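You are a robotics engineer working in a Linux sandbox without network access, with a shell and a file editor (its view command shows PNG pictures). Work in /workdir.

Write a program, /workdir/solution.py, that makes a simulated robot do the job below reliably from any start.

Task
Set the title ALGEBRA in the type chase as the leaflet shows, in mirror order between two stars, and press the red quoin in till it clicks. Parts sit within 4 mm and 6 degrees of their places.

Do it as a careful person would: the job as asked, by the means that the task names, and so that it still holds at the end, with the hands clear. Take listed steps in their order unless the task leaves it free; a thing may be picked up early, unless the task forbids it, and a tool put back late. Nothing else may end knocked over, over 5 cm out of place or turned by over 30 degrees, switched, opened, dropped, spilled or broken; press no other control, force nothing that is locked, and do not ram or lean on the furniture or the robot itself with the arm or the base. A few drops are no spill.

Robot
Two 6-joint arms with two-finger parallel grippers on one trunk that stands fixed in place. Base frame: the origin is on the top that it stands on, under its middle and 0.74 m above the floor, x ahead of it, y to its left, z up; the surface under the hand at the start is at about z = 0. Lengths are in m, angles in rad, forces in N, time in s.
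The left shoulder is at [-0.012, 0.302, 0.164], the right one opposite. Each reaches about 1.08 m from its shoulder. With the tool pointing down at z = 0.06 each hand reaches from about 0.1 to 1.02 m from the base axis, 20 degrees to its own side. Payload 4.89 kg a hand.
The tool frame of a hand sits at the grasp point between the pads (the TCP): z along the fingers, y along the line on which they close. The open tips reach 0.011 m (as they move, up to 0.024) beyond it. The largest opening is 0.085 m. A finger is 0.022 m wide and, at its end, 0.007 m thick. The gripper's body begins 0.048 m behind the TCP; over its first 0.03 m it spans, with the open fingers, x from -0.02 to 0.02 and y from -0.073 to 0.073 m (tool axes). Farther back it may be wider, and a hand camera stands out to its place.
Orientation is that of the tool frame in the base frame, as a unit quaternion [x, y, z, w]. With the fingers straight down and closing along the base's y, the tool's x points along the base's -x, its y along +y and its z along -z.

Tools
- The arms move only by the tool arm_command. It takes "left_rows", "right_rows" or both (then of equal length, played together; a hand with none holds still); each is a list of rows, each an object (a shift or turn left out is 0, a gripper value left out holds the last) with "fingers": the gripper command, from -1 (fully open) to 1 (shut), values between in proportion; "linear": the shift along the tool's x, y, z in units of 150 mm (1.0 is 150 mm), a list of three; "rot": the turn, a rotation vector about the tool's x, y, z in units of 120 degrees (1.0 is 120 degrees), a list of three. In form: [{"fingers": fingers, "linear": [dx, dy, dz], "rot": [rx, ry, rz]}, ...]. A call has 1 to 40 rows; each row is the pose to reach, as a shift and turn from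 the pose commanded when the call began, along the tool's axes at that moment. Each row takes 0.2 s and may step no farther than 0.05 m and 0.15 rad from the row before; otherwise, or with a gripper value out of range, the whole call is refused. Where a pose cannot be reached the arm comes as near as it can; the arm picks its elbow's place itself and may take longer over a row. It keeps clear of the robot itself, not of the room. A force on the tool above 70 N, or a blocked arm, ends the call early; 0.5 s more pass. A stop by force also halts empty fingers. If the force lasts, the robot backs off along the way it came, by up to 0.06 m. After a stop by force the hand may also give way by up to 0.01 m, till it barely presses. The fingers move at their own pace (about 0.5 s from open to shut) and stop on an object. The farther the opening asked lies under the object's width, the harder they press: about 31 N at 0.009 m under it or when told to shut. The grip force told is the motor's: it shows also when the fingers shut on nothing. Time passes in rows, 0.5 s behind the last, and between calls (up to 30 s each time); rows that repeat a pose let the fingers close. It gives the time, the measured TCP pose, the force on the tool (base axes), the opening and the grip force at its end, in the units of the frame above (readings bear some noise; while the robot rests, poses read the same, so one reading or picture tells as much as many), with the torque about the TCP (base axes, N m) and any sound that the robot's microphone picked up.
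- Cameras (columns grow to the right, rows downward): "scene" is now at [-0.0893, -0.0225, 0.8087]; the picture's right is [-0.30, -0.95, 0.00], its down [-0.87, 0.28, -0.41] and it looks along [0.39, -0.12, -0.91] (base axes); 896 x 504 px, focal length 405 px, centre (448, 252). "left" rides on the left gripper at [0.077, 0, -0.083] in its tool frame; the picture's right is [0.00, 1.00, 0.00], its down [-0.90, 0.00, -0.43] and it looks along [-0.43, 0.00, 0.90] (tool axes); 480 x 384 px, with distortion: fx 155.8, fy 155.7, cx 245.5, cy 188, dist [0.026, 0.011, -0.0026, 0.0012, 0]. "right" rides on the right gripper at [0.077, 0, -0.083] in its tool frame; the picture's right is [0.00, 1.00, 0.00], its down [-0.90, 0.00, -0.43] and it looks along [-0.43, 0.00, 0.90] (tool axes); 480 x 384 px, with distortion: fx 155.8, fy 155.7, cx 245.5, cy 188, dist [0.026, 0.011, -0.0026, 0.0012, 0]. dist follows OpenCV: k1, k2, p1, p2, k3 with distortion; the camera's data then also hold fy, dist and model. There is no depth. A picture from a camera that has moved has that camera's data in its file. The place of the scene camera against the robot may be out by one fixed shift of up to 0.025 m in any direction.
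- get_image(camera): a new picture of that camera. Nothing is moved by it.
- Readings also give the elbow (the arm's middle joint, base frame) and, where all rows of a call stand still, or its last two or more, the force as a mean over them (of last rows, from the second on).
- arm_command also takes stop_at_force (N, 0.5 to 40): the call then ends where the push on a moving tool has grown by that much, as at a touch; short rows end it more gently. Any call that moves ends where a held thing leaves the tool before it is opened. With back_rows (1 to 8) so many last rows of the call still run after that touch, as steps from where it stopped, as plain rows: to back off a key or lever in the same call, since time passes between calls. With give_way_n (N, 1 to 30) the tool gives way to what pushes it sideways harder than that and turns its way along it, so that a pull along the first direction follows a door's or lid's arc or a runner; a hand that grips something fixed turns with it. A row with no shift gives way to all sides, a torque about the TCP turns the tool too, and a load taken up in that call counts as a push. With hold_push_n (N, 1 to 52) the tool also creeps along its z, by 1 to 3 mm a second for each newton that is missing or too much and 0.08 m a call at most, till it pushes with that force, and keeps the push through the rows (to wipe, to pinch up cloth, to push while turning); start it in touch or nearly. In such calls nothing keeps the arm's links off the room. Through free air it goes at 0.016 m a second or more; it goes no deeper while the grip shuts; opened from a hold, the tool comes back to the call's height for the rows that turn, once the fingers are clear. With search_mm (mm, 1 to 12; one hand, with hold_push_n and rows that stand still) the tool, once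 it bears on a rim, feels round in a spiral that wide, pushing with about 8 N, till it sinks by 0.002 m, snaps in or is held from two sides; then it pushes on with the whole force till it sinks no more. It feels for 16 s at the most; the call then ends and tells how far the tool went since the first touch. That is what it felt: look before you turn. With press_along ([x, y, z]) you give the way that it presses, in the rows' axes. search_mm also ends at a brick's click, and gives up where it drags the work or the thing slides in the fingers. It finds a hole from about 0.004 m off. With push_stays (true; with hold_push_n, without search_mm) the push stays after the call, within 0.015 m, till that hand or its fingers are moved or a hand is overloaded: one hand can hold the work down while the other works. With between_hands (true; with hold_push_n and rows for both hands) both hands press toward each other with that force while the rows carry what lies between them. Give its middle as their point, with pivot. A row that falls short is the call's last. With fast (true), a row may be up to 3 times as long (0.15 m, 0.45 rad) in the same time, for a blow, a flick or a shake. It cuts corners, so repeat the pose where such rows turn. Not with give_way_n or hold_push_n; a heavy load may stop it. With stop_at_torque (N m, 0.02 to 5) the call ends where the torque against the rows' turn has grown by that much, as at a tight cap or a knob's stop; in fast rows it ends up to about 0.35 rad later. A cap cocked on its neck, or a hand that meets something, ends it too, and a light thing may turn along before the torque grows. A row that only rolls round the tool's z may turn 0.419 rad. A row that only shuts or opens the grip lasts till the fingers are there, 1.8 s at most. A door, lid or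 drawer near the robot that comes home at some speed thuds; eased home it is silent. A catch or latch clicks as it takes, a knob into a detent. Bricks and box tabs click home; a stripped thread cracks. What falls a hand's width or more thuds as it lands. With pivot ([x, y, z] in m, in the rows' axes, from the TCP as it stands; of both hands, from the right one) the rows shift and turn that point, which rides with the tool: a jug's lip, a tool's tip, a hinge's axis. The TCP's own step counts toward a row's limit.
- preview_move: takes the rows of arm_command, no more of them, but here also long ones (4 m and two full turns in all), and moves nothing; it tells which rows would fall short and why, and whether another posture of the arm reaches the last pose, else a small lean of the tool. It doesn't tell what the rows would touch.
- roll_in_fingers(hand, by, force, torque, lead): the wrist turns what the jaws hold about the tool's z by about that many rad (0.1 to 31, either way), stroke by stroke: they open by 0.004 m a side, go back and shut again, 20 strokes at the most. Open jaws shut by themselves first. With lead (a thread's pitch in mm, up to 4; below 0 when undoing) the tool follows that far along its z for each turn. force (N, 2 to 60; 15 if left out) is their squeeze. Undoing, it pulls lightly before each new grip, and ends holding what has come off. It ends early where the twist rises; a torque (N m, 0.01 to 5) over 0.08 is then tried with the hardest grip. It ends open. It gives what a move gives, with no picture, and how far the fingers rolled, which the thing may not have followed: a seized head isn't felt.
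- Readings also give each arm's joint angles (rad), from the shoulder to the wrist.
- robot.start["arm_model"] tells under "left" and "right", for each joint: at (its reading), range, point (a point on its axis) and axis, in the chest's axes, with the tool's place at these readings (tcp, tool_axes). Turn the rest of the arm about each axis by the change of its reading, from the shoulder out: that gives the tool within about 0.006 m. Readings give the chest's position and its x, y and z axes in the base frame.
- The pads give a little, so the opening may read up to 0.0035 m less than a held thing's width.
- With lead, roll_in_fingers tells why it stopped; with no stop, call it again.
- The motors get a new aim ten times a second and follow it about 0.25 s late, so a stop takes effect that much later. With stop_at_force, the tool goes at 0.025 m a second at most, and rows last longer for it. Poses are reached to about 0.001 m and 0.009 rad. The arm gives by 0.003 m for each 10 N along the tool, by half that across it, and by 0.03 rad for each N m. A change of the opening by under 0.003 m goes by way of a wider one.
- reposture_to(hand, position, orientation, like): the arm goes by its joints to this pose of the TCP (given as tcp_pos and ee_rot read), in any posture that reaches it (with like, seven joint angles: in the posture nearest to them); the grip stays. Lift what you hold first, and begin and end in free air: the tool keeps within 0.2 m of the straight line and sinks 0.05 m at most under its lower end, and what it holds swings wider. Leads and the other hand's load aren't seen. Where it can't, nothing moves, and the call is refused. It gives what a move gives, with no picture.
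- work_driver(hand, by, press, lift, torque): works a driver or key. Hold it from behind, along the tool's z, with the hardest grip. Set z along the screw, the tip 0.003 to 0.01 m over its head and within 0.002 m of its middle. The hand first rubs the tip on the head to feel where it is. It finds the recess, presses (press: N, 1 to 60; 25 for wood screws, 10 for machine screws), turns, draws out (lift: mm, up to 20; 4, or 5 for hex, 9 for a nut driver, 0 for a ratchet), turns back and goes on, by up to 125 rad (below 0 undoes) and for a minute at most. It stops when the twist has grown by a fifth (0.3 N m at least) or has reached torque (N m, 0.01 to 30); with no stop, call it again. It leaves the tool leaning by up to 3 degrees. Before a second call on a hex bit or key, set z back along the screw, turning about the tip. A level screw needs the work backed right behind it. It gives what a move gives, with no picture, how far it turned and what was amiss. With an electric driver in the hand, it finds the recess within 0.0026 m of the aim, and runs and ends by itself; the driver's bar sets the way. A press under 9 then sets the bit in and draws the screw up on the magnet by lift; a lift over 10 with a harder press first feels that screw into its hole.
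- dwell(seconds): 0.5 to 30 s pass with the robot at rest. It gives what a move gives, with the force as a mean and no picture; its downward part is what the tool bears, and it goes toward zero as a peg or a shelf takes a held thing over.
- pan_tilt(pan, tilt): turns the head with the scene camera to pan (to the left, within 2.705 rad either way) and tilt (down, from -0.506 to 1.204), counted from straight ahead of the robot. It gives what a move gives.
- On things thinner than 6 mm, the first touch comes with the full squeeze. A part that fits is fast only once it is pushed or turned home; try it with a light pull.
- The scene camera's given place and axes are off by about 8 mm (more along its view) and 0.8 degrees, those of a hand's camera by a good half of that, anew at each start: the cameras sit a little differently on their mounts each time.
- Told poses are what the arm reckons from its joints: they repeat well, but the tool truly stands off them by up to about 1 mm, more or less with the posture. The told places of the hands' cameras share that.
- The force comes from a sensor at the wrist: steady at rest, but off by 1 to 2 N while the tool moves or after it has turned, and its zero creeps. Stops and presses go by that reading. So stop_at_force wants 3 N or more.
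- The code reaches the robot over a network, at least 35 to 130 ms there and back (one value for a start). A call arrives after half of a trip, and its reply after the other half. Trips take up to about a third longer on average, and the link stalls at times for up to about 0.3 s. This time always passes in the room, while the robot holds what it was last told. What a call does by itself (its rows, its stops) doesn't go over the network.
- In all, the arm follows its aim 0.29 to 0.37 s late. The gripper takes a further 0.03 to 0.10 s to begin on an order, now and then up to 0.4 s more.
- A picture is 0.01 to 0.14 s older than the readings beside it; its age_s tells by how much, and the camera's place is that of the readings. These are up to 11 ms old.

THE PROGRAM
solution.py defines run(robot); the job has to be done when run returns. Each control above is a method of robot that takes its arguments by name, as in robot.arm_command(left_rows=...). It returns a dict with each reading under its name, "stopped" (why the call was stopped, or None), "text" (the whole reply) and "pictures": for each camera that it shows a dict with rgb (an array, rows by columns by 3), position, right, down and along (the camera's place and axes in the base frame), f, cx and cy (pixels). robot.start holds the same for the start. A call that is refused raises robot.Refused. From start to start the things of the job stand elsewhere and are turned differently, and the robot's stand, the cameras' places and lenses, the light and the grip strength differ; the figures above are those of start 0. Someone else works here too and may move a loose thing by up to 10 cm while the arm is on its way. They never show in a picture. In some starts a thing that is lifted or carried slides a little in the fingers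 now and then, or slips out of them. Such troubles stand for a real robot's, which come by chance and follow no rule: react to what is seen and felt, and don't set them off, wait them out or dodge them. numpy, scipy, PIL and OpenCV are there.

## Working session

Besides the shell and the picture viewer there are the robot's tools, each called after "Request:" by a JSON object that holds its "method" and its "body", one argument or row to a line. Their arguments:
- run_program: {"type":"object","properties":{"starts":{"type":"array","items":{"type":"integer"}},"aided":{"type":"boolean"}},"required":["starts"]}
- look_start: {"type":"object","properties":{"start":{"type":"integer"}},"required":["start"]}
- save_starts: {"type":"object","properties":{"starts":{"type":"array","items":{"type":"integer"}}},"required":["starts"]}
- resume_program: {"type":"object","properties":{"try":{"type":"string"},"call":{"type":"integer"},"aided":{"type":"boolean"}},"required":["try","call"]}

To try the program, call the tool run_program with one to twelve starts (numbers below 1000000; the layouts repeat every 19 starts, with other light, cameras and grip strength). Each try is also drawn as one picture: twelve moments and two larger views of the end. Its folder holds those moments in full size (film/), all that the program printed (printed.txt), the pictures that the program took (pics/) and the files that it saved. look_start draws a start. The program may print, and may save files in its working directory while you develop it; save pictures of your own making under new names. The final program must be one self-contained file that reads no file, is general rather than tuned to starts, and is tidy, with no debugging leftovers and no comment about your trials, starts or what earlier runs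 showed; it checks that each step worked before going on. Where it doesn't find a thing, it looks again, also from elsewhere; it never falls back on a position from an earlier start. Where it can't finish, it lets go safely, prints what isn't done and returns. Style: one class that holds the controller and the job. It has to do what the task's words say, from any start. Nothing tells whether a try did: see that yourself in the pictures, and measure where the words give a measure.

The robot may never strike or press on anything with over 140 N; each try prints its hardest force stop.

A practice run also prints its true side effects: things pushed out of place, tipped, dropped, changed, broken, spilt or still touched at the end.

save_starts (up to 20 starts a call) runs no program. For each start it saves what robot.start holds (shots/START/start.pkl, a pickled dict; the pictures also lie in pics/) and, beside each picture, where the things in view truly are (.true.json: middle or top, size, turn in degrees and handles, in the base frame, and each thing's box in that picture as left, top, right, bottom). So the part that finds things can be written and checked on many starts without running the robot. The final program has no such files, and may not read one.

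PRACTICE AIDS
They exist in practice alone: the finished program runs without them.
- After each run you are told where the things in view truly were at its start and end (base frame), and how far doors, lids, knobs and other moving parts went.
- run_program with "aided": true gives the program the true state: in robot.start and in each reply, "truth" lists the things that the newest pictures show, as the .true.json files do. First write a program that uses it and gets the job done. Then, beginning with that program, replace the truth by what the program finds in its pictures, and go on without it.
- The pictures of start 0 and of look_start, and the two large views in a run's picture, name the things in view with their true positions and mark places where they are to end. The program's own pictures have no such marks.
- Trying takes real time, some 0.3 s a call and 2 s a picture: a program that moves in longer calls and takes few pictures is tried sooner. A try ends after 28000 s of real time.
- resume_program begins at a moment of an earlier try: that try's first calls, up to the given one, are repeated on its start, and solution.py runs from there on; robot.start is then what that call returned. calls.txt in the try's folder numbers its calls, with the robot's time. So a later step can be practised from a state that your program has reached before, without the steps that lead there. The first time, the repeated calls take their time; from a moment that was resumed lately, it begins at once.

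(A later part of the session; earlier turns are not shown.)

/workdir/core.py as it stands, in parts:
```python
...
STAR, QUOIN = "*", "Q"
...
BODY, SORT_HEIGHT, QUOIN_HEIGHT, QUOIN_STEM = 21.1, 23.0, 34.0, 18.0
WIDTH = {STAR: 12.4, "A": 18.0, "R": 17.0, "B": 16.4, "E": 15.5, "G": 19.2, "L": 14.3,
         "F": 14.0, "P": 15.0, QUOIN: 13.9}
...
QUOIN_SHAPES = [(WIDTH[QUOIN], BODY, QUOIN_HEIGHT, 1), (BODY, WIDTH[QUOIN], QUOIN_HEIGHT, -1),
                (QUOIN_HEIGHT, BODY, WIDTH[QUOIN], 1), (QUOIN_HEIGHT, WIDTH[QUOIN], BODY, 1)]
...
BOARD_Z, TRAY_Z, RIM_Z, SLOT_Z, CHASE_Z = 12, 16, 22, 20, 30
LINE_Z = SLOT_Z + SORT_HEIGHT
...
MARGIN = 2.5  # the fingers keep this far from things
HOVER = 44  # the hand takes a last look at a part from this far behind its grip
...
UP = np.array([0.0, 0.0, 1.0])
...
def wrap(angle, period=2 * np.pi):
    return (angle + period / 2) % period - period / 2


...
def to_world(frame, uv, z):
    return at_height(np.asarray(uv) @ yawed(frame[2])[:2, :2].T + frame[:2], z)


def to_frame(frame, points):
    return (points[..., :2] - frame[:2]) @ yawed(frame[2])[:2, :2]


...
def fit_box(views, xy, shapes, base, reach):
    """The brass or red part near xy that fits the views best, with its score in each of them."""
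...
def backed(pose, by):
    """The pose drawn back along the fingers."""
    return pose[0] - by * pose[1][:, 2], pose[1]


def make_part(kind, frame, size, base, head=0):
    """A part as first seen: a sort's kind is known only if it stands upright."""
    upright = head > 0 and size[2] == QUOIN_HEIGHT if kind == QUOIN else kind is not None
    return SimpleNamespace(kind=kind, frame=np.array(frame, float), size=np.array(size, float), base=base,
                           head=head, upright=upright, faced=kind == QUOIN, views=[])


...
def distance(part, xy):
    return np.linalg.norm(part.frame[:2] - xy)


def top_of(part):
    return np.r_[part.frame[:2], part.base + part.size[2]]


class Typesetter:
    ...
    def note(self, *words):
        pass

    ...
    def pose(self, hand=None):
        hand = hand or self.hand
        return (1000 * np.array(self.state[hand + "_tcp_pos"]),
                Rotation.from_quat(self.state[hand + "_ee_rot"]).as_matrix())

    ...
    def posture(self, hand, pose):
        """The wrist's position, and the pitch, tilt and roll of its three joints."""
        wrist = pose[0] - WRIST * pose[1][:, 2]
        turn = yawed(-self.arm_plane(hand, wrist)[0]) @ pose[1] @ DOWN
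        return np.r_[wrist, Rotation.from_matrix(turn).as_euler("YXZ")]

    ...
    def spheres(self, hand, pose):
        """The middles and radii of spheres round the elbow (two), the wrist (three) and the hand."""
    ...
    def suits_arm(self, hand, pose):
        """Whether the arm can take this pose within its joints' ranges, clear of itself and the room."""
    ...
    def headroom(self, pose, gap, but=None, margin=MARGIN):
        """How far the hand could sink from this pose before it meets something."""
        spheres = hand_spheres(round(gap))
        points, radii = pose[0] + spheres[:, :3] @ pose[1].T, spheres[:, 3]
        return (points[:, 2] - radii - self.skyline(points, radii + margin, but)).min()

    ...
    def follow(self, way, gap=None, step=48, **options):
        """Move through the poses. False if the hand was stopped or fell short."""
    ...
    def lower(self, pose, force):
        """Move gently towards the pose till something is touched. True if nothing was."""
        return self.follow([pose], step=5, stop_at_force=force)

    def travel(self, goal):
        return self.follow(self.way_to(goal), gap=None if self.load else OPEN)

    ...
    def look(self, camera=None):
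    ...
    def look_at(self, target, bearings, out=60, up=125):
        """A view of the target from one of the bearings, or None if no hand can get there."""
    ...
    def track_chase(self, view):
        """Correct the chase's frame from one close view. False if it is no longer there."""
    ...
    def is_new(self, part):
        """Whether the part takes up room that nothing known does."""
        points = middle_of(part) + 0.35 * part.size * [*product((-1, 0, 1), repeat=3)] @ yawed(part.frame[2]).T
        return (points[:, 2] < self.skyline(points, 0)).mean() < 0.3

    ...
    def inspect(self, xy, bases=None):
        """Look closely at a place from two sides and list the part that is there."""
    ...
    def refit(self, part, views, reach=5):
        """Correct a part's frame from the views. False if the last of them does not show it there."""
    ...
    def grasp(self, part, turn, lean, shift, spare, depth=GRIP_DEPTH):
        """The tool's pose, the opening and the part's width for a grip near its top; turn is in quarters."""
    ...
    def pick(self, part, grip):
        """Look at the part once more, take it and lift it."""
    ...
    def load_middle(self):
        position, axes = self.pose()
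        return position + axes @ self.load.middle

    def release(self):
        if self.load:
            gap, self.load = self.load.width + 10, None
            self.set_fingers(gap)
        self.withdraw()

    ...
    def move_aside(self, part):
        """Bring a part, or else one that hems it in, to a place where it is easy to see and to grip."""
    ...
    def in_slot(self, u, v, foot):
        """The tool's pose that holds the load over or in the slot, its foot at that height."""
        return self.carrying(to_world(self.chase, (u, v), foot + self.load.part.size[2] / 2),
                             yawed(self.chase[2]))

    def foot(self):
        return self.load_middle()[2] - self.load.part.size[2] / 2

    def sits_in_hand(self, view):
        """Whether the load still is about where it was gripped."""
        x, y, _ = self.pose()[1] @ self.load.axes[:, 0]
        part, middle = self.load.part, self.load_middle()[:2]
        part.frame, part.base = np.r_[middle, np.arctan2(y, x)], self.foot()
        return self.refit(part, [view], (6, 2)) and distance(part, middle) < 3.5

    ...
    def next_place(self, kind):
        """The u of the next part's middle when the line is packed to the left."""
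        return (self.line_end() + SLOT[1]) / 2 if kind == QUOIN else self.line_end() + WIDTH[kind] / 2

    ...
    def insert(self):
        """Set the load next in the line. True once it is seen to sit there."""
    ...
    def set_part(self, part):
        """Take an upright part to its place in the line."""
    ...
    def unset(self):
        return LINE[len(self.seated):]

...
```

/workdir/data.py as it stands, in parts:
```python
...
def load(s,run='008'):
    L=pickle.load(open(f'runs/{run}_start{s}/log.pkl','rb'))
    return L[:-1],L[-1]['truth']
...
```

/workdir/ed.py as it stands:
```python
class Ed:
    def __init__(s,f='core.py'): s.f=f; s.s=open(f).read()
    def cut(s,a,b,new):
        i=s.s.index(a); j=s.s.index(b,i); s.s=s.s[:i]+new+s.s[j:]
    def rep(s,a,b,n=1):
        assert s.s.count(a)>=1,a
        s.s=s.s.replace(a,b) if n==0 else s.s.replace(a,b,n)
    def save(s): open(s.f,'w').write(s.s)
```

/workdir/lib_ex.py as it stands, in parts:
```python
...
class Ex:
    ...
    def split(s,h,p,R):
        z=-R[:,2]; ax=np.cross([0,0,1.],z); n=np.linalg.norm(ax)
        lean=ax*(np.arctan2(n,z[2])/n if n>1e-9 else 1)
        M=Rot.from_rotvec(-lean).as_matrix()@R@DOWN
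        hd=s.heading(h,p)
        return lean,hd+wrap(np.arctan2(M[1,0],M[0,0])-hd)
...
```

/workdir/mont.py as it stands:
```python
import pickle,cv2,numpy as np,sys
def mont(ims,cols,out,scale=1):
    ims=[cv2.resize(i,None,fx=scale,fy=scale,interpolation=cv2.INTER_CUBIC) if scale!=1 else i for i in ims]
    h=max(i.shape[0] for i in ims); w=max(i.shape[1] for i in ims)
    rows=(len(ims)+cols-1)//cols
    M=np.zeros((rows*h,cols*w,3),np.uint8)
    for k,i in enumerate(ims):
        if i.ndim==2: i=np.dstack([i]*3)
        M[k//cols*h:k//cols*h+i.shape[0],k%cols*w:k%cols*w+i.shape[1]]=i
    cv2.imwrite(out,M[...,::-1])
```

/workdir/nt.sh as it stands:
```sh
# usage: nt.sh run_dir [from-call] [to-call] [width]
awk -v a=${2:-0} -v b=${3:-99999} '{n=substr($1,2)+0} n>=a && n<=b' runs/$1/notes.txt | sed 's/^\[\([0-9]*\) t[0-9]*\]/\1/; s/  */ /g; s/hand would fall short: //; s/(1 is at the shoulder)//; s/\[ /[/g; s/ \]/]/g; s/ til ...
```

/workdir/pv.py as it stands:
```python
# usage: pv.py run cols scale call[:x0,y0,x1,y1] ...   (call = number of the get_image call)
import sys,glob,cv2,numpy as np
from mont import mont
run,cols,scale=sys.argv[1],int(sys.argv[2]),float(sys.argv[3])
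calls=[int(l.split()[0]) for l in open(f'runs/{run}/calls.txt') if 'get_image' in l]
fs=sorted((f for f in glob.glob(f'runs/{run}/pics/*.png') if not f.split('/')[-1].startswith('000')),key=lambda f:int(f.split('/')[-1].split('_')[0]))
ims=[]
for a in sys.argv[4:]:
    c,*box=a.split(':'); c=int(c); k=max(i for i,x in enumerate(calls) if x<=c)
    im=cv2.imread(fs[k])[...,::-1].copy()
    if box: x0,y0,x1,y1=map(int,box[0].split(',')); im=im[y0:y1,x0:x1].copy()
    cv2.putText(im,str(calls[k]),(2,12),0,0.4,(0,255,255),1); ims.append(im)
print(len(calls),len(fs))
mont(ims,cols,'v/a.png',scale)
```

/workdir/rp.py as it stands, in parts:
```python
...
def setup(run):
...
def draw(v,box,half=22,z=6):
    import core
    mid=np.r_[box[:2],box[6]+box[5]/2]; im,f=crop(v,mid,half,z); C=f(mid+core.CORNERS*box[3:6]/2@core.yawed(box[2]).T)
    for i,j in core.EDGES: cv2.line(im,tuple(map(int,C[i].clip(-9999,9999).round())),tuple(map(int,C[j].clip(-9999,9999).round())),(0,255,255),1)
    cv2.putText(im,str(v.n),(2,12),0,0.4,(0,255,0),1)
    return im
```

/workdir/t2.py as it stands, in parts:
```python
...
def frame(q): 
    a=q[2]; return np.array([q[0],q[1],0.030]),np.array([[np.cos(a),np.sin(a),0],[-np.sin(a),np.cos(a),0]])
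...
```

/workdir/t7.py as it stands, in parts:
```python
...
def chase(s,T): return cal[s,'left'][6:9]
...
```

```bash
cd /workdir; for d in runs/01[4-9]_*; do grep -E "refit Q \[[0-9. ]{1,5}\]" $d/notes.txt | sed 's/ t[0-9]*\]//; s/  */ /g' | tr '\n' ';' | sed "s|^|${d#runs/} |"; echo; done; python pv.py 019_start15 3 1.3 1095 1141 1195; sed -n '316,319p' runs/019_start15/calls.txt | cut -c1-100; python - <<'E'
import pickle,numpy as np
for run,n in (('019_start15',317),('019_start9',1341)):
    L=pickle.load(open(f'runs/{run}/rec.pkl','rb'))
    for k in (n-2,n-1,n,n+1,n+2):
        o=L[k][2]; print(k,L[k][0],o.get('right_tcp_pos'),o.get('right_ft_force'),o.get('right_wrist_torque'),o.get('right_joint angles'),o.get('right_finger_gap'))
    print(L[n][1]); print(L[n][2]['text'][:400])
E
```

```text
017_start16 [919 refit Q [0.98] [ 0.9 -0.07 5.9 ];[924 refit Q [1.22] [0.65 0.78 8.57];
017_start8 [1117 refit Q [0.99] [0.03 0.34 0.33];[1122 refit Q [1.22] [ 0.01 -1.41 7.98];


018_start7 [798 refit Q [1.06] [-0.47 -0.06 6.77];[804 refit Q [1.17] [ 0.3 -2.26 7.03];
019_start0 [859 refit Q [1.01] [ 0.32 -0.83 0.35];[864 refit Q [1.22] [0.33 2. 6.77];
019_start15 [1095 refit Q [1.04] [ 1.16 -7.89 -3.06];[1141 refit Q [1.04] [ 1.26 -7.89 -7.43];[1187 refit Q [0.9] [ 0.4 2.18 -4.14];[1192 refit Q [1.21] [ 0.21 0.93 12.76];
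019_start9 [1457 refit Q [0.98] [-0.3 1.27 -7.22];[1462 refit Q [1.16] [ 0.43 1.11 10.54];
313 313
316 451.5 s arm_command
317 453.1 s arm_command
318 453.2 s preview_move
319 457.1 s arm_command
315 arm_command [0.4865, -0.314, 0.0423] [0.4, 0.0, 0.1] [0.03, 0.06, 0.01] [-0.173, 0.6, 0.0, 1.674, 1.316, 1.389, 0.127] 0.0211
316 arm_command [0.4864, -0.314, 0.0423] [-0.1, -0.6, -0.6] [0.08, 0.06, -0.07] [-0.173, 0.6, 0.0, 1.674, 1.316, 1.389, 0.127] 0.0313
317 arm_command [0.505, -0.3217, 0.0657] [0.2, -0.5, -0.5] [0.07, 0.09, -0.04] [-0.18, 0.602, 0.0, 1.597, 1.239, 1.396, 0.124] 0.0313
318 preview_move None None None None None
319 arm_command [0.5022, -0.3247, 0.0991] [-0.7, 1.5, -0.1] [-0.09, -0.15, -0.09] [0.052, 0.061, 0.0, 2.323, 2.62, 1.831, 0.412] 0.0353
{'right_rows': [{'linear': [np.float64(0.04401193081353378), np.float64(-0.00011868223039213592), np.float64(-0.030122753941786963)], 'rot': [np.float64(-7.56244594354916e-17), np.float64(5.58317193216024e-17), np.float64(3.8055821657354857e-17)]}, {'linear': [np.float64(0.044002887490468025), np.float64(2.3868451627944714e-05), np.float64(-0.11012276026486961)], 'rot': [np.float64(-4.2187853124165626e-05), np.float64(-2.6750694730723495e-06), np.float64(2.932231250528127e-05)]}, {'linear': [np.float64(0.04400288478745194), np.float64(2.1757209838042713e-05), np.float64(-0.1901227600797201)], 'rot': [np.float64(-4.156303148724048e-05), np.float64(-2.6759069973137325e-06), np.float64(2.8899960065179658e-05)]}, {'linear': [np.float64(0.04401193081353295), np.float64(-0.00011868223039202576), np.float64(-0.27012275394178736)], 'rot': [np.float64(-9.765554954121872e-17), np.float64(-4.7824399072514524e-17), np.float64(2.5884529670249845e-17)]}, {'linear': [np.float64(0.04401193081353295), np.float64(-0.00011868223039202576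), np.float64(-0.27012275394178736)], 'rot': [np.float64(-9.765554954121872e-17), np.float64(-4.7824399072514524e-17), np.float64(2.5884529670249845e-17)]}, {'linear': [np.float64(0.04401193081353295), np.float64(-0.00011868223039202576), np.float64(-0.27012275394178736)], 'rot': [np.float64(-9.765554954121872e-17), np.float64(-4.7824399072514524e-17), np.float64(2.5884529670249845e-17)]}]}
t: 453.1
left_tcp_pos: [0.4507, 0.4496, 0.3507]
left_ee_rot: [0.0, 1.0, 0.003, 0.001]
left_ft_force: [0.7, -5.9, 5.1]
left_wrist_torque: [0.95, 0.11, -0.03]
left_finger_gap: 0.0353
left_finger_force: 0.0
left_joint angles: [-0.422, -0.295, 0.0, 1.81, 1.518, 1.574, -0.422]
left_elbow: [-0.05, 0.363, 0.5711]
right_tcp_pos: [0.505, -0.3217, 0.0657]
right_ee_rot: [0.173, 0.868, 0.09, -0.458]
right_ft_
1339 arm_command [0.3879, -0.2955, 0.0403] [0.0, -0.7, -0.5] [0.06, -0.02, -0.05] [-0.171, 0.429, 0.0, 1.979, 1.45, 1.386, 0.124] 0.0211
1340 arm_command [0.3879, -0.2956, 0.0406] [-0.2, -0.1, 0.3] [0.0, -0.06, 0.0] [-0.169, 0.428, 0.0, 1.979, 1.452, 1.389, 0.133] 0.0311
1341 arm_command [0.405, -0.3027, 0.0629] [-0.2, 0.1, -0.1] [0.01, -0.02, 0.0] [-0.176, 0.419, 0.0, 1.915, 1.375, 1.396, 0.127] 0.0311
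1342 preview_move None None None None None
1343 arm_command [0.4022, -0.3049, 0.0983] [0.2, -0.4, 0.5] [0.2, -0.04, -0.08] [0.133, -0.162, 0.0, 2.525, 2.58, 1.845, 0.499] 0.0352
{'right_rows': [{'linear': [np.float64(0.043890803626006565), np.float64(-0.00022324556445136882), np.float64(-0.030298382183307198)], 'rot': [np.float64(-5.1320338940695256e-17), np.float64(3.506435819556001e-17), np.float64(-7.353635590685304e-18)]}, {'linear': [np.float64(0.04387810017723165), np.float64(-1.9532844177823967e-05), np.float64(-0.110298395094541)], 'rot': [np.float64(-6.028879826596209e-05), np.float64(-3.756907986209414e-06), np.float64(4.22666627995587e-05)]}, {'linear': [np.float64(0.04387808742462819), np.float64(-2.3090335494442256e-05), np.float64(-0.1902983946493668)], 'rot': [np.float64(-5.923595862561956e-05), np.float64(-3.760773214023578e-06), np.float64(4.1549216393832654e-05)]}, {'linear': [np.float64(0.043890803626006794), np.float64(-0.00022324556445169947), np.float64(-0.2702983821833069)], 'rot': [np.float64(-5.639673363071008e-17), np.float64(2.1812047022795357e-17), np.float64(-4.5590520322082815e-17)]}, {'linear': [np.float64(0.043890803626006794), np.float64(-0.00022324556445169947), np.float64(-0.2702983821833069)], 'rot': [np.float64(-5.639673363071008e-17), np.float64(2.1812047022795357e-17), np.float64(-4.5590520322082815e-17)]}, {'linear': [np.float64(0.043890803626006794), np.float64(-0.00022324556445169947), np.float64(-0.2702983821833069)], 'rot': [np.float64(-5.639673363071008e-17), np.float64(2.1812047022795357e-17), np.float64(-4.5590520322082815e-17)]}]}
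t: 1958.4
left_tcp_pos: [0.4513, 0.4504, 0.3505]
left_ee_rot: [0.0, 1.0, 0.001, 0.0]
left_ft_force: [2.4, 0.4, -2.2]
left_wrist_torque: [-0.06, 0.38, 0.07]
left_finger_gap: 0.0352
left_finger_force: 0.0
left_joint angles: [-0.426, -0.293, 0.0, 1.808, 1.517, 1.573, -0.426]
left_elbow: [-0.0488, 0.363, 0.5711]
right_tcp_pos: [0.405, -0.3027, 0.0629]
right_ee_rot: [0.173, 0.868, 0.089, -0.457]
right_grep: runs/014_start17/notes.txt: No such file or directory
```

View /workdir/v/a.png

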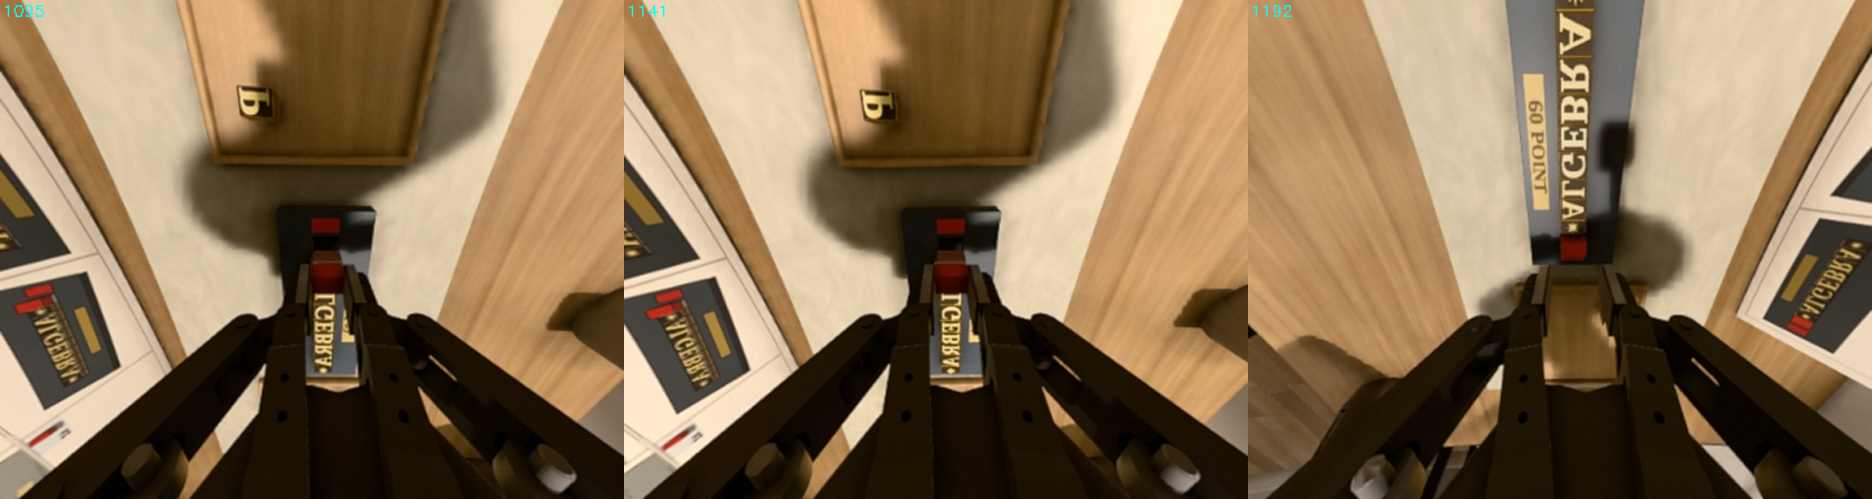

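```bash
cd /workdir; for d in 017_start16 018_start7 019_start0 019_start15 019_start9 015_start5; do grep -B1 -E " press " runs/$d/notes.txt | sed 's/ t[0-9]*\]//; s/  */ /g' | cut -c1-90| tr '\n' ';'; echo; done; python - <<'E'
import pickle,glob,re
from collections import Counter
C=Counter()
for d in sorted(glob.glob('runs/01[5-9]_*')):
    L=pickle.load(open(d+'/rec.pkl','rb'))
    for n,l in enumerate(L):
        for line in l[2].get('text','').split('\n'):
            if re.search('sound|heard|snap|click|thud',line): C[(l[0],re.sub(r'[\d.]+','#',line)[:120])]+=1
for k,v in C.most_common(): print(v,k)
E
cat > t47.py <<'E'
from rp import *
import core
from core import *
ims=[]
for run,ns in (('019_start15',(1095,1187,1192)),('018_start7',(798,804)),('019_start9',(1457,1462)),('019_start0',(859,864)),('017_start8',(1117,))):
    t,r,view=setup(run)
    for n in ns:
        v=view(n); T=[x for x in v.truth if x['name']=='quoin'][0]; c=np.array(T['centre'])*1000
        s,p=fit_box([v],c[:2],[QUOIN_SHAPES[0]],c[2]-17,4)
        print(run,n,s,p.frame[:2]-c[:2],p.base-c[2]+17,wrap(np.degrees(p.frame[2])-T['yaw'],180))
        ims.append(draw(v,np.r_[c[:2],np.radians(T['yaw']),13.9,21.1,16,c[2]+1],half=30,z=5))
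cv2.imwrite('v/a.png',np.vstack([np.hstack(ims[:5]),np.hstack(ims[5:])])[...,::-1])
E
python t47.py
```

```text
[800 enter 0 0 [-0.2 0.16] 28.14 [0.3, 0.5, -0.8] [-0.03, -0.04, -0.01];[801 press 15 True [336.3 -49.2 67.2];




10 ('arm_command', 'heard: snap')
019_start15 1095 [1.03] [ 1.15 -8.42] 4.671822832631719 87.12082397235179
019_start15 1187 [0.98] [ 0.5  -0.18] 0.007090711341021461 -3.7963317120887723
019_start15 1192 [1.2] [-0.67  3.52] 8.536748662084094 12.320259197254018
018_start7 798 [1.05] [-0.38  0.61] 0.1666125941567813 5.532178107629022
018_start7 804 [1.19] [-0.57 -1.41] 1.9083633923212133 6.157835785654129
019_start9 1457 [0.98] [-0.13  0.66] 0.17578273591151827 -7.301060826506458
019_start9 1462 [1.16] [0.24 1.67] 6.635751908450182 10.45850746481301
019_start0 859 [1.01] [0.52 0.11] 0.06705360226253276 2.343883078335864
019_start0 864 [1.23] [0.1 1.7] 5.765274574308929 8.286923914024953
017_start8 1117 [1.] [0.55 0.44] 0.0857448590909371 0.780658808913131
```

View /workdir/v/a.png

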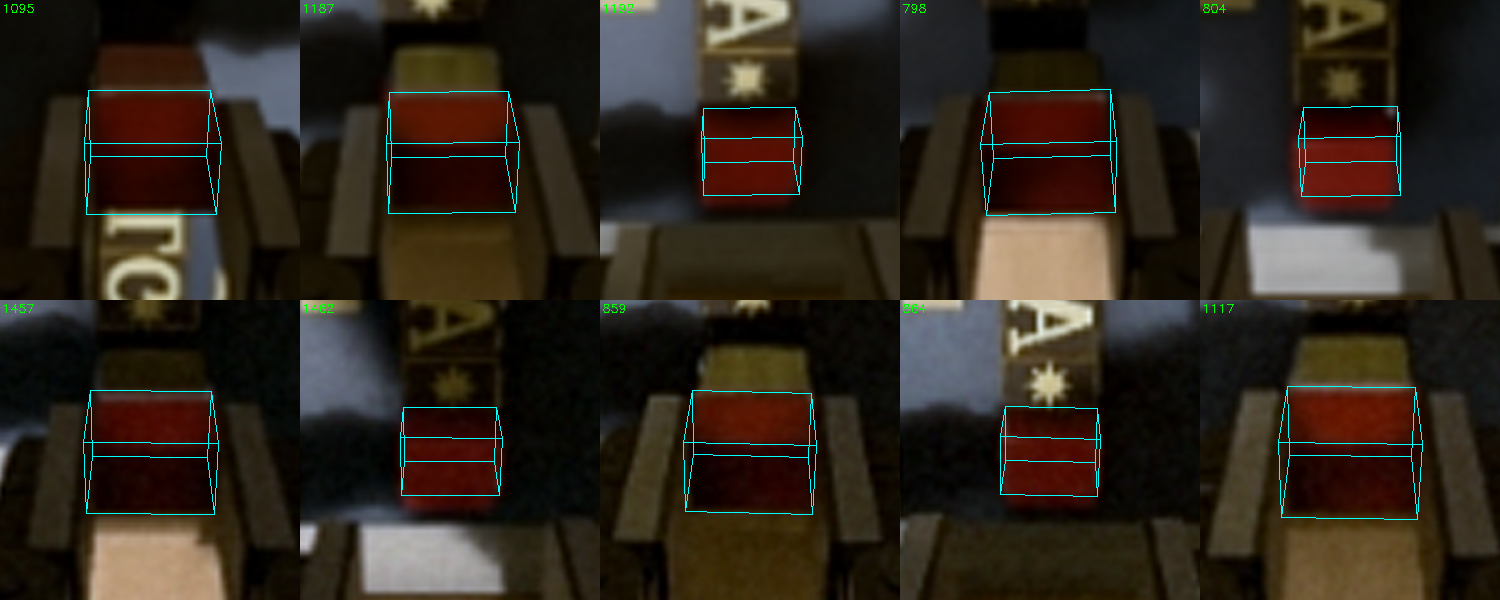

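```bash
cd /workdir; cat > t48.py <<'E'
from rp import *
import core
from core import *
for run,n in (('019_start15',317),('019_start9',1341)):
    t,r,view=setup(run); t.hand='right'
    for k in (n-1,n):
        t.state=r.log[k][2]; pose=t.pose(); P,R=t.spheres('right',pose)
        W=np.vstack([P[:5],t.posture('right',pose)[:3],P[-2:]])
        print(run,k,t.suits_arm('right',pose)); print(np.c_[to_frame(t.board,W),W[:,2]].round().tolist())
E
python t48.py; ls runs/019_start15/film | head -20
```

```text
019_start15 316 False
[[434.0, -61.0, 514.0], [302.0, -37.0, 514.0], [469.0, 135.0, 345.0], [487.0, 233.0, 261.0], [355.0, 257.0, 261.0], [365.0, 313.0, 179.0], [297.0, 152.0, 153.0], [307.0, 175.0, 137.0]]
019_start15 317 False
[[436.0, -61.0, 514.0], [304.0, -37.0, 514.0], [475.0, 147.0, 361.0], [494.0, 251.0, 284.0], [362.0, 276.0, 284.0], [373.0, 332.0, 202.0], [305.0, 171.0, 176.0], [315.0, 194.0, 161.0]]
019_start9 1340 False
[[423.0, -24.0, 551.0], [291.0, -1.0, 551.0], [453.0, 149.0, 357.0], [467.0, 235.0, 260.0], [335.0, 258.0, 260.0], [345.0, 315.0, 178.0], [278.0, 153.0, 151.0], [288.0, 177.0, 136.0]]
019_start9 1341 False
[[424.0, -27.0, 552.0], [292.0, -4.0, 552.0], [457.0, 159.0, 372.0], [474.0, 252.0, 282.0], [342.0, 275.0, 282.0], [352.0, 332.0, 200.0], [285.0, 171.0, 173.0], [295.0, 194.0, 158.0]]
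00_0s.png
01_49s.png
02_102s.png
03_162s.png
04_262s.png
05_401s.png
06_554s.png
07_723s.png
08_901s.png
09_1108s.png
10_1365s.png
11_1620s.png
```

View /workdir/runs/019_start15/film.png

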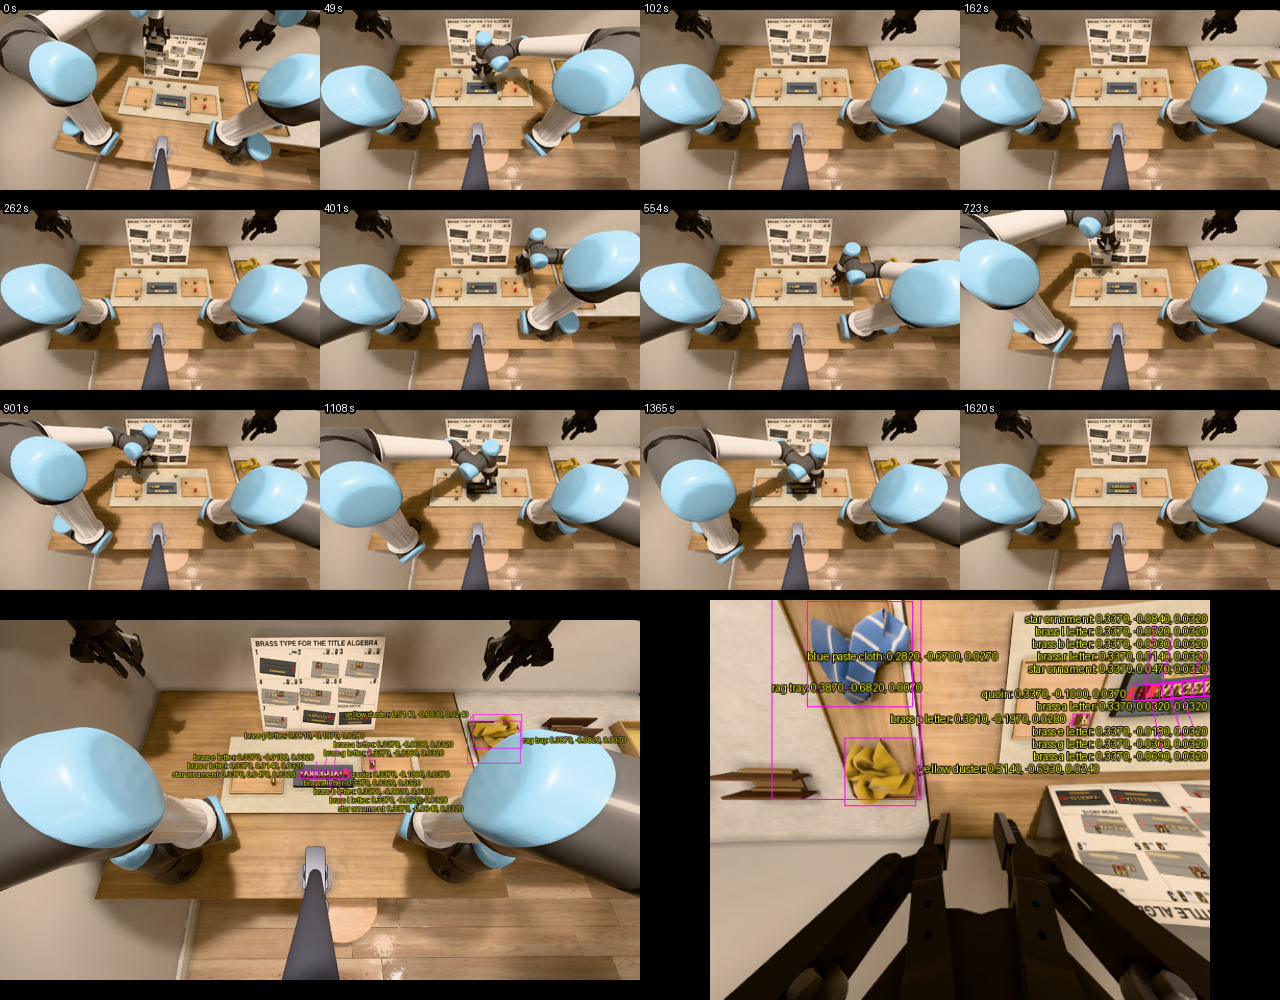

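```bash
cd /workdir; f() { sh nt.sh $1 $2 $3 190 | grep -v -E " (track|enter|slid) " ; echo; }; f 019_start15 502 520; f 019_start15 548 700 | grep -v -E " (face|trace) " | head -24; f 019_start0 320 334;  f 019_start0 358 416 | grep -v -E " (face|trace) "| head -20; f 019_start9 320 344 | grep -v " side "; f 019_start9 405 419 | grep -v " side "
```

```text
502 line []
502 trace [436.13 -40.2] 0.95
508 face [436.13 -40.2] P 0.16 [449.83 -26.81 35.] 200.42
508 boxes 0.14 [13 21 34]@14 0.04 [21 17 23]@12
508 trace [376.49 -122.46] 0.40
514 face [376.49 -122.46] L 0.58 [378.85 -109.97 35.] 177.46
514 boxes 0.27 [34 13 21]@12 0.28 [13 21 34]@30 0.25 [23 21 13]@12 0.22 [23 17 21]@33
514 trace [338.53 -132.63] 0.40
520 face [338.53 -132.63] L 0.71 [347.69 -134.61 35.] 267.46 | L true P off [33.3 -62.4 4.5] yaw 1
520 SETBACK 4

548 line []
595 boxes 1.13 [13 21 34]@16 0.34 [21 17 23]@20 | Q true Q off [-0. -0.2 -0.] yaw 0
608 boxes 0.38 [13 21 34]@25 0.41 [34 21 13]@30 0.76 [23 21 16]@22 0.69 [23 21 13]@30
615 boxes 0.76 [34 21 13]@20 0.51 [34 21 13]@30 0.39 [23 21 13]@20 0.31 [23 21 13]@30
622 boxes 0.21 [34 21 13]@12 0.21 [34 21 13]@31 0.26 [23 21 16]@12 0.29 [23 21 13]@30
628 boxes 0.36 [13 21 34]@21 0.40 [34 21 13]@30 0.65 [23 21 19]@20 0.66 [23 21 13]@30
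634 boxes 0.14 [34 21 13]@0 0.21 [23 21 13]@0
641 boxes 0.33 [34 13 21]@0 0.25 [23 13 21]@1
648 boxes 0.14 [13 21 34]@1 0.19 [23 21 19]@0
655 boxes 0.07 [34 21 13]@0 0.07 [23 21 16]@0
661 boxes 0.32 [13 21 34]@30 0.46 [23 21 19]@32
667 boxes 0.21 [34 21 13]@16 0.21 [13 21 34]@12 0.27 [23 21 19]@18 0.23 [23 21 19]@12
674 boxes 0.17 [34 21 13]@16 0.26 [23 21 19]@16
680 boxes 0.21 [13 21 34]@4 0.24 [13 21 34]@13 0.42 [23 21 19]@4 0.41 [23 21 13]@12
682 PICK right E [436.15 -129.14 3.52] (2.0, 0.0, 4.25, 7.0)
684 refit E 0.90 [0.3 -0.13 0.05] | true E off [-0.4 -0.7 0.5] yaw 0
687 gripped 21.10 21.10 [0.4 -0.16 0.6]
690 refit E 0.75 [-0.63 -0.1 -0.78] | true E off [0.5 -0.9 0.4] yaw 1
696 refit E 0.92 [-0.12 0.16 -0.87] | true E off [0.4 -1.5 0.5] yaw 0
696 sits E True [-0.16 -0.12]
698 PICK left G [473.68 133.24 4.37] (0.0, 0.0, 2.4, 7.0)
700 refit G 0.90 [-0.18 -0.1 0.38] | true G off [0.5 -0.1 0.5] yaw -0

321 line []
321 trace [265. 67.] 0.44
327 face [265. 67.] L 0.29 [269.27 56.93 39.] 277.12
327 boxes 0.31 [13 21 34]@16 0.63 [23 17 21]@16 | None true B off [0.4 -0.7 2.4] yaw -90 tilt 74
330 side 85.32 F 0.71 [1.87 3.17 1.61]
330 refit F [0.24 0.7 0.29] [0.35 -1.06 3.12] | true B off [0.1 0.4 6.] yaw -93 tilt 74
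331 PICK left F [261.95 76.62 1.54] (2.0, -0.6, 2.5, 7.0)
333 refit F [0.21 0.71 0.24 0.39] [0.1 0.09 4.49] | true B off [0.1 0.4 6.] yaw -93 tilt 74
333 SETBACK 2

358 refind 0.86 [1.5 -1.5 0.]
361 line []
367 boxes 0.17 [13 21 34]@12 0.16 [13 21 34]@36 0.18 [21 17 23]@12 0.21 [23 17 21]@30
373 boxes 0.82 [34 21 13]@18 0.58 [34 21 13]@30 0.35 [23 21 16]@12 0.37 [23 21 13]@30
380 boxes 0.22 [34 13 21]@13 0.18 [23 17 21]@12
386 boxes 0.30 [13 21 34]@17 0.29 [13 21 34]@12 0.48 [21 17 23]@17 0.40 [23 13 21]@12
392 boxes 0.35 [13 21 34]@21 0.38 [34 21 13]@30 0.73 [23 21 19]@23 0.75 [23 21 13]@31
400 boxes 0.30 [34 21 13]@0 0.24 [23 21 19]@0
406 boxes 0.41 [13 21 34]@24 0.45 [13 21 34]@32 0.60 [23 21 16]@22 0.73 [23 21 13]@31
414 boxes 0.19 [13 21 34]@1 0.21 [23 21 13]@0
414 SETBACK 3

325 face [237.5 85.5] L 0.58 [238.31 74.7 35.] 85.34
325 boxes 0.35 [34 21 13]@18 0.77 [21 17 23]@12 | None true B off [0.1 0.6 0.5] yaw 91 tilt 180
339 PICK right None [159.06 -185.84 0.35] (2.0, 0.0, -6.0, 7.0, 10.5)
341 refit None [0.56 0.59 0.9 0.74] [-0.18 0.98 4.59] | true * off [-0.9 -0.1 4.5] yaw -6 tilt 60
343 no grip [0.86 -0.02 6.19] stopped in row 5 (right hand): the force on the tool changed by as much as was asked; the commanded pose now lies on the row's line, as far along as the tool go
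344 SETBACK 2

411 face [317.5 73.5] L 0.47 [309.15 74.95 35.] 313.45
411 boxes 0.36 [34 21 13]@18 0.81 [21 17 23]@12 | None true B off [-0. 1.5 0.5] yaw -92 tilt 180
413 PICK right None [156.73 -186.33 1.85] (1.0, 0.0, 3.0, 7.0, 10.5)
416 refit None [0.93 0.49 0.76] [1.88 0.94 6.17] | true * off [-0.6 0.4 4.4] yaw 87 tilt 60
418 no grip [0.38 0.22 5.95] stopped in row 5 (right hand): the force on the tool changed by as much as was asked; the commanded pose now lies on the row's line, as far along as the tool got
419 SETBACK 3
```

```bash
cd /workdir; python - <<'E'
import glob,re
real=[];fake=[]
for f in glob.glob('runs/01[5-9]_*/notes.txt'):
    L=open(f).read().split('\n')
    for i,l in enumerate(L):
        m=re.search(r' face \[.*?\] (.) (\d\.\d\d)',l)
        if not m: continue
        k,s=m.group(1),float(m.group(2))
        t=next((x for x in L[i+1:i+3] if ' true ' in x and x.split()[0]==l.split()[0]),None)
        ok=False
        if t:
            mm=re.search(r'true (.) off \[(.*?)\] yaw \S+ tilt (\d+)',t)
            ok=mm.group(1)==k and int(mm.group(3))<30 and max(abs(float(x)) for x in mm.group(2).split())<8
        (real if ok else fake).append((s,k,f[5:-10]))
print(len(real),sorted(real)[:12]); print([x for x in sorted(fake)[::-1] if 0.58<x[0]<0.84])
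E
```

```text
347 [(0.82, '*', '016_start11'), (0.84, '*', '015_start10'), (0.84, '*', '015_start4'), (0.85, '*', '015_start2'), (0.85, 'E', '015_start5'), (0.86, '*', '015_start2'), (0.86, '*', '016_start11'), (0.86, 'A', '015_start10'), (0.86, 'A', '016_start2'), (0.86, 'F', '015_start10'), (0.86, 'F', '019_start0'), (0.86, 'P', '019_start0')]
[(0.79, 'L', '017_start16'), (0.73, 'A', '018_start15'), (0.73, 'A', '017_start15'), (0.71, 'L', '019_start15'), (0.67, 'L', '017_start15'), (0.64, 'L', '018_start15'), (0.64, 'L', '016_start6'), (0.64, 'L', '016_start2'), (0.63, 'L', '018_start15'), (0.63, 'L', '017_start15'), (0.63, 'L', '016_start8'), (0.63, 'L', '016_start6'), (0.62, 'L', '019_start9'), (0.62, 'L', '018_start15'), (0.62, 'L', '018_start0'), (0.62, 'L', '017_start16'), (0.62, 'L', '017_start16'), (0.62, 'L', '017_start15'), (0.62, 'L', '016_start11'), (0.61, 'L', '017_start16'), (0.61, 'L', '017_start15'), (0.61, '*', '018_start7'), (0.6, 'L', '018_start15'), (0.6, 'L', '018_start0'), (0.6, 'L', '016_start2'), (0.59, 'L', '018_start15'), (0.59, 'L', '018_start15'), (0.59, 'L', '018_start0'), (0.59, 'L', '017_start8'), (0.59, 'L', '017_start16'), (0.59, 'L', '016_start2')]
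```

```bash
cd /workdir; cat > p5.py <<'E'
from ed import Ed
e=Ed()
e.rep("if face.score > 0.7 and self.is_new(sort):","if face.score > 0.76 and self.is_new(sort):")
e.rep("0.56 - 0.012 * self.setbacks","0.56 - 0.012 * min(self.setbacks, 8)")
e.rep("if steps > 30 or self.setbacks >= 10:","if steps > 45 or self.setbacks >= 15:")
e.rep("4 + 2 * self.setbacks and","4 + 2 * min(self.setbacks, 8) and")
e.rep("        self.clicked = self.dropped = False\n","        self.dropped = False\n")
e.rep('''        if self.load and self.load.part.kind == QUOIN and "snap" in text:
            self.clicked = True
''','''        if "snap" in text and self.unset() == QUOIN:
            self.seated.append(self.as_seated(QUOIN))
''')
e.rep('''            yaws = (yaw for yaw in yaws if self.suits_arm(self.hand, poses[yaw])
                    and self.headroom(poses[yaw], self.load.width + 10) > 1
''','''            yaws = (yaw for yaw in yaws if self.pose_fits(self.hand, poses[yaw], self.load.width + 10)
''')
e.cut('''    def grasp_fits(self''','''    def choose_grip''','''    def pose_fits(self, hand, pose, gap, but=None, margin=MARGIN):
        """Whether there is room to move in along the fingers to this pose, and out again."""
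        return all(self.headroom(each, gap, but, margin) > 0.6 * margin and self.suits_arm(hand, each)
                   for each in (pose, backed(pose, HOVER)))

    def grasp_fits(self, hand, part, grip, margin=MARGIN):
        pose, gap, _ = self.grasp(part, *grip)
        return self.pose_fits(hand, pose, gap, part, margin)

''')
e.rep('''    def enter_slot(self, u):''','''    def as_seated(self, kind):
        """A part of this kind as it sits next in the line."""
        frame = np.r_[to_world(self.chase, (self.next_place(kind), 0), 0)[:2], self.chase[2]]
        return make_part(kind, frame, (WIDTH[kind], BODY, QUOIN_HEIGHT if kind == QUOIN else SORT_HEIGHT), SLOT_Z, 1)

    def enter_slot(self, u):''')
e.cut('''    def insert(self):''','''    def set_part(self''','''    def insert(self):
        """Set the load next in the line. True once a sort is seen to sit there or the quoin has clicked."""
        kind = self.load.part.kind
        u = self.next_place(kind)
        entry = u if kind == QUOIN else u + 2
        if not self.travel(self.in_slot(entry, 0, LINE_Z + 8)) or not self.load:
            return False
        view = self.look()
        if not self.sits_in_hand(view) or not self.track_chase(view):
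            return False
        if self.enter_slot(entry):
            if kind == QUOIN:
                self.press_home()
            else:
                v = to_frame(self.chase, self.load_middle())[1]
                self.follow([self.in_slot(u - 0.3, v, self.foot() + 0.7)], step=1, stop_at_force=4)
                self.note("slid", self.load and to_frame(self.chase, self.load_middle()) - (u, 0), self.state[self.hand + "_ft_force"])
        elif self.load:
            return False
        self.release()
        if not self.unset() or (kind != QUOIN and self.confirm(kind)):
            return True
        self.inspect(self.as_seated(kind).frame[:2])
        return False

    def press_home(self):
        for force in (15, 25, 40):
            if self.load and self.unset():
                position, axes = self.pose()
                self.lower((position - 14 * UP, axes), force)
                self.note("press", force, self.unset(), self.pose()[0])

    def confirm(self, kind):
        """Look whether a sort of this kind sits next in the line, and if so count it as set."""
        for again in range(3):
            bearing = self.chase[2] + again * np.pi - np.pi / 2
            view = self.look_at(top_of(self.as_seated(kind)), [bearing]) if again else self.look()
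            if view and self.track_chase(view):
                meant, seen = self.as_seated(kind), self.as_seated(kind)
                fits = self.refit(seen, [view])
                self.note("sits", kind, fits and distance(seen, meant.frame[:2]) < 2.8, seen.frame - meant.frame)
                if fits and distance(seen, meant.frame[:2]) < 2.8:
                    self.seated.append(meant)
                    return True
        return False

''')
e.rep('''        if grip is None:
            return self.move_aside(part)
        return self.pick(part, grip) and abs(''','''        if grip is None:
            return self.move_aside(part)
        if part.kind == QUOIN:  # it fits either way round
            part.frame[2] += grip[0] * np.pi / 2
            grip = (0, *grip[1:])
        return self.pick(part, grip) and abs(''')
e.rep('''        elif not self.clicked:
            print("Not done: the quoin is in, but no click was heard.")
''','')
e.save()
E
python p5.py; grep -n "clicked\|sits_at\|head" core.py | grep -v headroom | grep -v "heading"
```

```text
26:# Shapes: three sizes, and at which end (1 or -1) of the longest the quoin has its red head.
219:    The image holds the colour sought, the brightness and the hue. Of the quoin only the head
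333:def make_part(kind, frame, size, base, head=0):
335:    upright = head > 0 and size[2] == QUOIN_HEIGHT if kind == QUOIN else kind is not None
337:                           head=head, upright=upright, faced=kind == QUOIN, views=[])
690:        """Find the chase roughly with the head camera; for now the board is taken to lie round it."""
999:            scores, box = fit_box(views[-4:], part.frame[:2], [(*part.size, part.head)], part.base, 4)
1231:        """Set the load next in the line. True once a sort is seen to sit there or the quoin has clicked."""
1394:            print("The line is set and the quoin has clicked.")
```

```bash
cd /workdir; cat core.py dev.py stress.py > solution.py; python -c "import solution"
```

```text
(no output)
```

Request:
{"method": "run_program", "body": {
  "starts": [2,13,6],
  "aided": true
}}

```text
start 2: the program ran to its end; ended at 1275 s after 886 calls; force stops 0; side effects: none; picture: runs/020_start2/film.png
truly, at the start (base frame, m): star ornament middle [0.346, -0.067, 0.024], turned 127.0 degrees; brass a letter middle [0.321, -0.11, 0.024], turned 124.0 degrees; brass b letter middle [0.242, 0.268, 0.028], turned -170.0 degrees; brass e letter middle [0.339, -0.198, 0.024], turned 144.0 degrees; brass g letter middle [0.116, 0.065, 0.024], turned 126.0 degrees; brass l letter middle [0.376, 0.006, 0.024], turned 169.0 degrees; brass a letter middle [0.316, -0.003, 0.024], turned -33.0 degrees; star ornament middle [0.152, 0.312, 0.024], turned -55.0 degrees; quoin middle [0.227, -0.265, 0.033], turned 50.0 degrees; leaflet middle [0.551, 0.02, 0.133], turned -90.0 degrees
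truly, at the end (base frame, m): star ornament middle [0.237, 0.047, 0.032], turned -90.0 degrees; brass a letter middle [0.237, -0.069, 0.032], turned -90.0 degrees; brass r letter middle [0.237, 0.014, 0.032], turned -90.0 degrees; brass b letter middle [0.237, -0.002, 0.032], turned -90.0 degrees; brass e letter middle [0.237, -0.018, 0.032], turned -90.0 degrees; brass g letter middle [0.237, -0.036, 0.032], turned -90.0 degrees; brass l letter middle [0.237, -0.052, 0.032], turned -90.0 degrees; brass a letter middle [0.237, 0.032, 0.032], turned -90.0 degrees; star ornament middle [0.237, -0.084, 0.032], turned -90.0 degrees; quoin middle [0.237, -0.1, 0.037], turned 90.0 degrees; yellow duster middle [0.413, -0.693, 0.024], its own corners [[0.32, -0.665, 0.007], [0.354, -0.715, 0.006], [0.465, -0.772, 0.006], [0.42, -0.592, 0.016]], 25% lying open; brass p letter middle [0.281, -0.197, 0.028], turned -92.0 degrees; rag tray middle [0.287, -0.682, 0.007], turned -90.0 degrees
The line is set and the quoin has clicked.
calls 886 pics 213 t 1275 cpu 88

start 13: the program ran to its end; ended at 1562 s after 1038 calls; force stops 0; side effects: none; picture: runs/020_start13/film.png
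truly, at the start (base frame, m): star ornament middle [0.44, -0.087, 0.024], turned 148.0 degrees; brass a letter middle [0.438, -0.229, 0.024], turned -69.0 degrees; brass r letter middle [0.231, -0.047, 0.024], turned 103.0 degrees; brass b letter middle [0.254, 0.326, 0.024], turned 162.0 degrees; brass e letter middle [0.272, -0.011, 0.024], turned -107.0 degrees; brass g letter middle [0.264, 0.067, 0.024], turned -129.0 degrees; brass l letter middle [0.236, 0.255, 0.024], turned -127.0 degrees; brass a letter middle [0.27, 0.125, 0.024], turned 158.0 degrees; star ornament middle [0.425, 0.109, 0.024], turned -83.0 degrees; quoin middle [0.313, -0.202, 0.033], turned -90.0 degrees; leaflet middle [0.63, 0.096, 0.133], turned -90.0 degrees; brass p letter middle [0.381, -0.147, 0.028], turned -92.0 degrees; type chase middle [0.337, 0.023, 0.021], turned -90.0 degrees; cream work board middle [0.357, 0.023, 0.011], turned -90.0 degrees; brass f letter middle [0.313, 0.193, 0.028], turned -90.0 degrees
truly, at the end (base frame, m): star ornament middle [0.336, -0.034, 0.032], turned -91.0 degrees; brass a letter middle [0.336, -0.019, 0.032], turned -90.0 degrees; brass r letter middle [0.337, 0.064, 0.032], turned -90.0 degrees; brass b letter middle [0.337, 0.048, 0.032], turned -90.0 degrees; brass e letter middle [0.336, 0.032, 0.032], turned -90.0 degrees; brass g letter middle [0.336, 0.014, 0.032], turned -90.0 degrees; brass l letter middle [0.337, -0.002, 0.032], turned -90.0 degrees; brass a letter middle [0.337, 0.082, 0.032], turned -90.0 degrees; star ornament middle [0.337, 0.097, 0.032], turned -90.0 degrees; quoin middle [0.337, -0.05, 0.037], turned -90.0 degrees; yellow duster middle [0.514, -0.643, 0.024], its own corners [[0.421, -0.615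, 0.007], [0.455, -0.665, 0.006], [0.565, -0.721, 0.006], [0.52, -0.542, 0.016]], 25% lying open; rag tray middle [0.387, -0.632, 0.007], turned -90.0 degrees; blue paste cloth middle [0.282, -0.62, 0.027], its own corners [[0.344, -0.62, 0.015], [0.302, -0.696, 0.006], [0.351, -0.654, 0.006], [0.242, -0.529, 0.001]], 20% lying open; brass f letter middle [0.315, 0.193, 0.028], turned -95.0 degrees; brass p letter middle [0.381, -0.147, 0.028], turned -92.0 degrees
The line is set and the quoin has clicked.
calls 1038 pics 262 t 1562 cpu 110

start 6: the program ran to its end; ended at 1721 s after 1198 calls; force stops 0; side effects: none; picture: runs/020_start6/film.png
truly, at the start (base frame, m): star ornament middle [0.454, -0.094, 0.024], turned 66.0 degrees; brass a letter middle [0.398, -0.255, 0.028], turned -129.0 degrees; brass r letter middle [0.37, -0.348, 0.009], turned -27.0 degrees; brass b letter middle [0.451, -0.041, 0.024], turned -177.0 degrees; brass e letter middle [0.261, -0.235, 0.024], turned -3.0 degrees; brass g letter middle [0.241, 0.152, 0.024], turned -173.0 degrees; brass l letter middle [0.451, 0.302, 0.024], turned 97.0 degrees; brass a letter middle [0.404, 0.191, 0.028], turned -99.0 degrees; star ornament middle [0.477, 0.034, 0.024], turned -3.0 degrees; quoin middle [0.313, -0.202, 0.033], turned -90.0 degrees; leaflet middle [0.643, -0.045, 0.133], turned -91.0 degrees; yellow duster middle [0.514, -0.643, 0.024], its own corners [[0.421, -0.615, 0.007], [0.455, -0.665, 0.006], [0.565, -0.721, 0.006], [0.52, -0.542, 0.016]], 25% lying open; brass f letter middle [0.313, 0.193, 0.028], turned -90.0 degrees; type chase middle [0.337, 0.023, 0.021], turned -90.0 degrees; cream work board middle [0.357, 0.023, 0.011],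 turned -90.0 degrees; rag tray middle [0.387, -0.632, 0.007], turned -90.0 degrees
truly, at the end (base frame, m): star ornament middle [0.337, 0.098, 0.032], turned -90.0 degrees; brass a letter middle [0.338, -0.018, 0.032], turned -90.0 degrees; brass r letter middle [0.337, 0.065, 0.032], turned -90.0 degrees; brass b letter middle [0.337, 0.048, 0.032], turned -90.0 degrees; brass e letter middle [0.337, 0.032, 0.032], turned -90.0 degrees; brass g letter middle [0.337, 0.015, 0.032], turned -90.0 degrees; brass l letter middle [0.337, -0.002, 0.032], turned -90.0 degrees; brass a letter middle [0.337, 0.082, 0.032], turned -90.0 degrees; star ornament middle [0.337, -0.033, 0.032], turned -90.0 degrees; quoin middle [0.337, -0.049, 0.037], turned 90.0 degrees; yellow duster middle [0.514, -0.643, 0.024], its own corners [[0.421, -0.615, 0.007], [0.455, -0.665, 0.006], [0.565, -0.721, 0.006], [0.52, -0.542, 0.016]], 25% lying open; rag tray middle [0.387, -0.632, 0.007], turned -90.0 degrees; blue paste cloth middle [0.282, -0.62, 0.027], its own corners [[0.344, -0.62, 0.015], [0.302, -0.696, 0.006], [0.351, -0.654, 0.006], [0.242, -0.529, 0.001]], 20% lying open; brass f letter middle [0.313, 0.193, 0.028], turned -90.0 degrees
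The line is set and the quoin has clicked.
calls 1198 pics 306 t 1721 cpu 180
```

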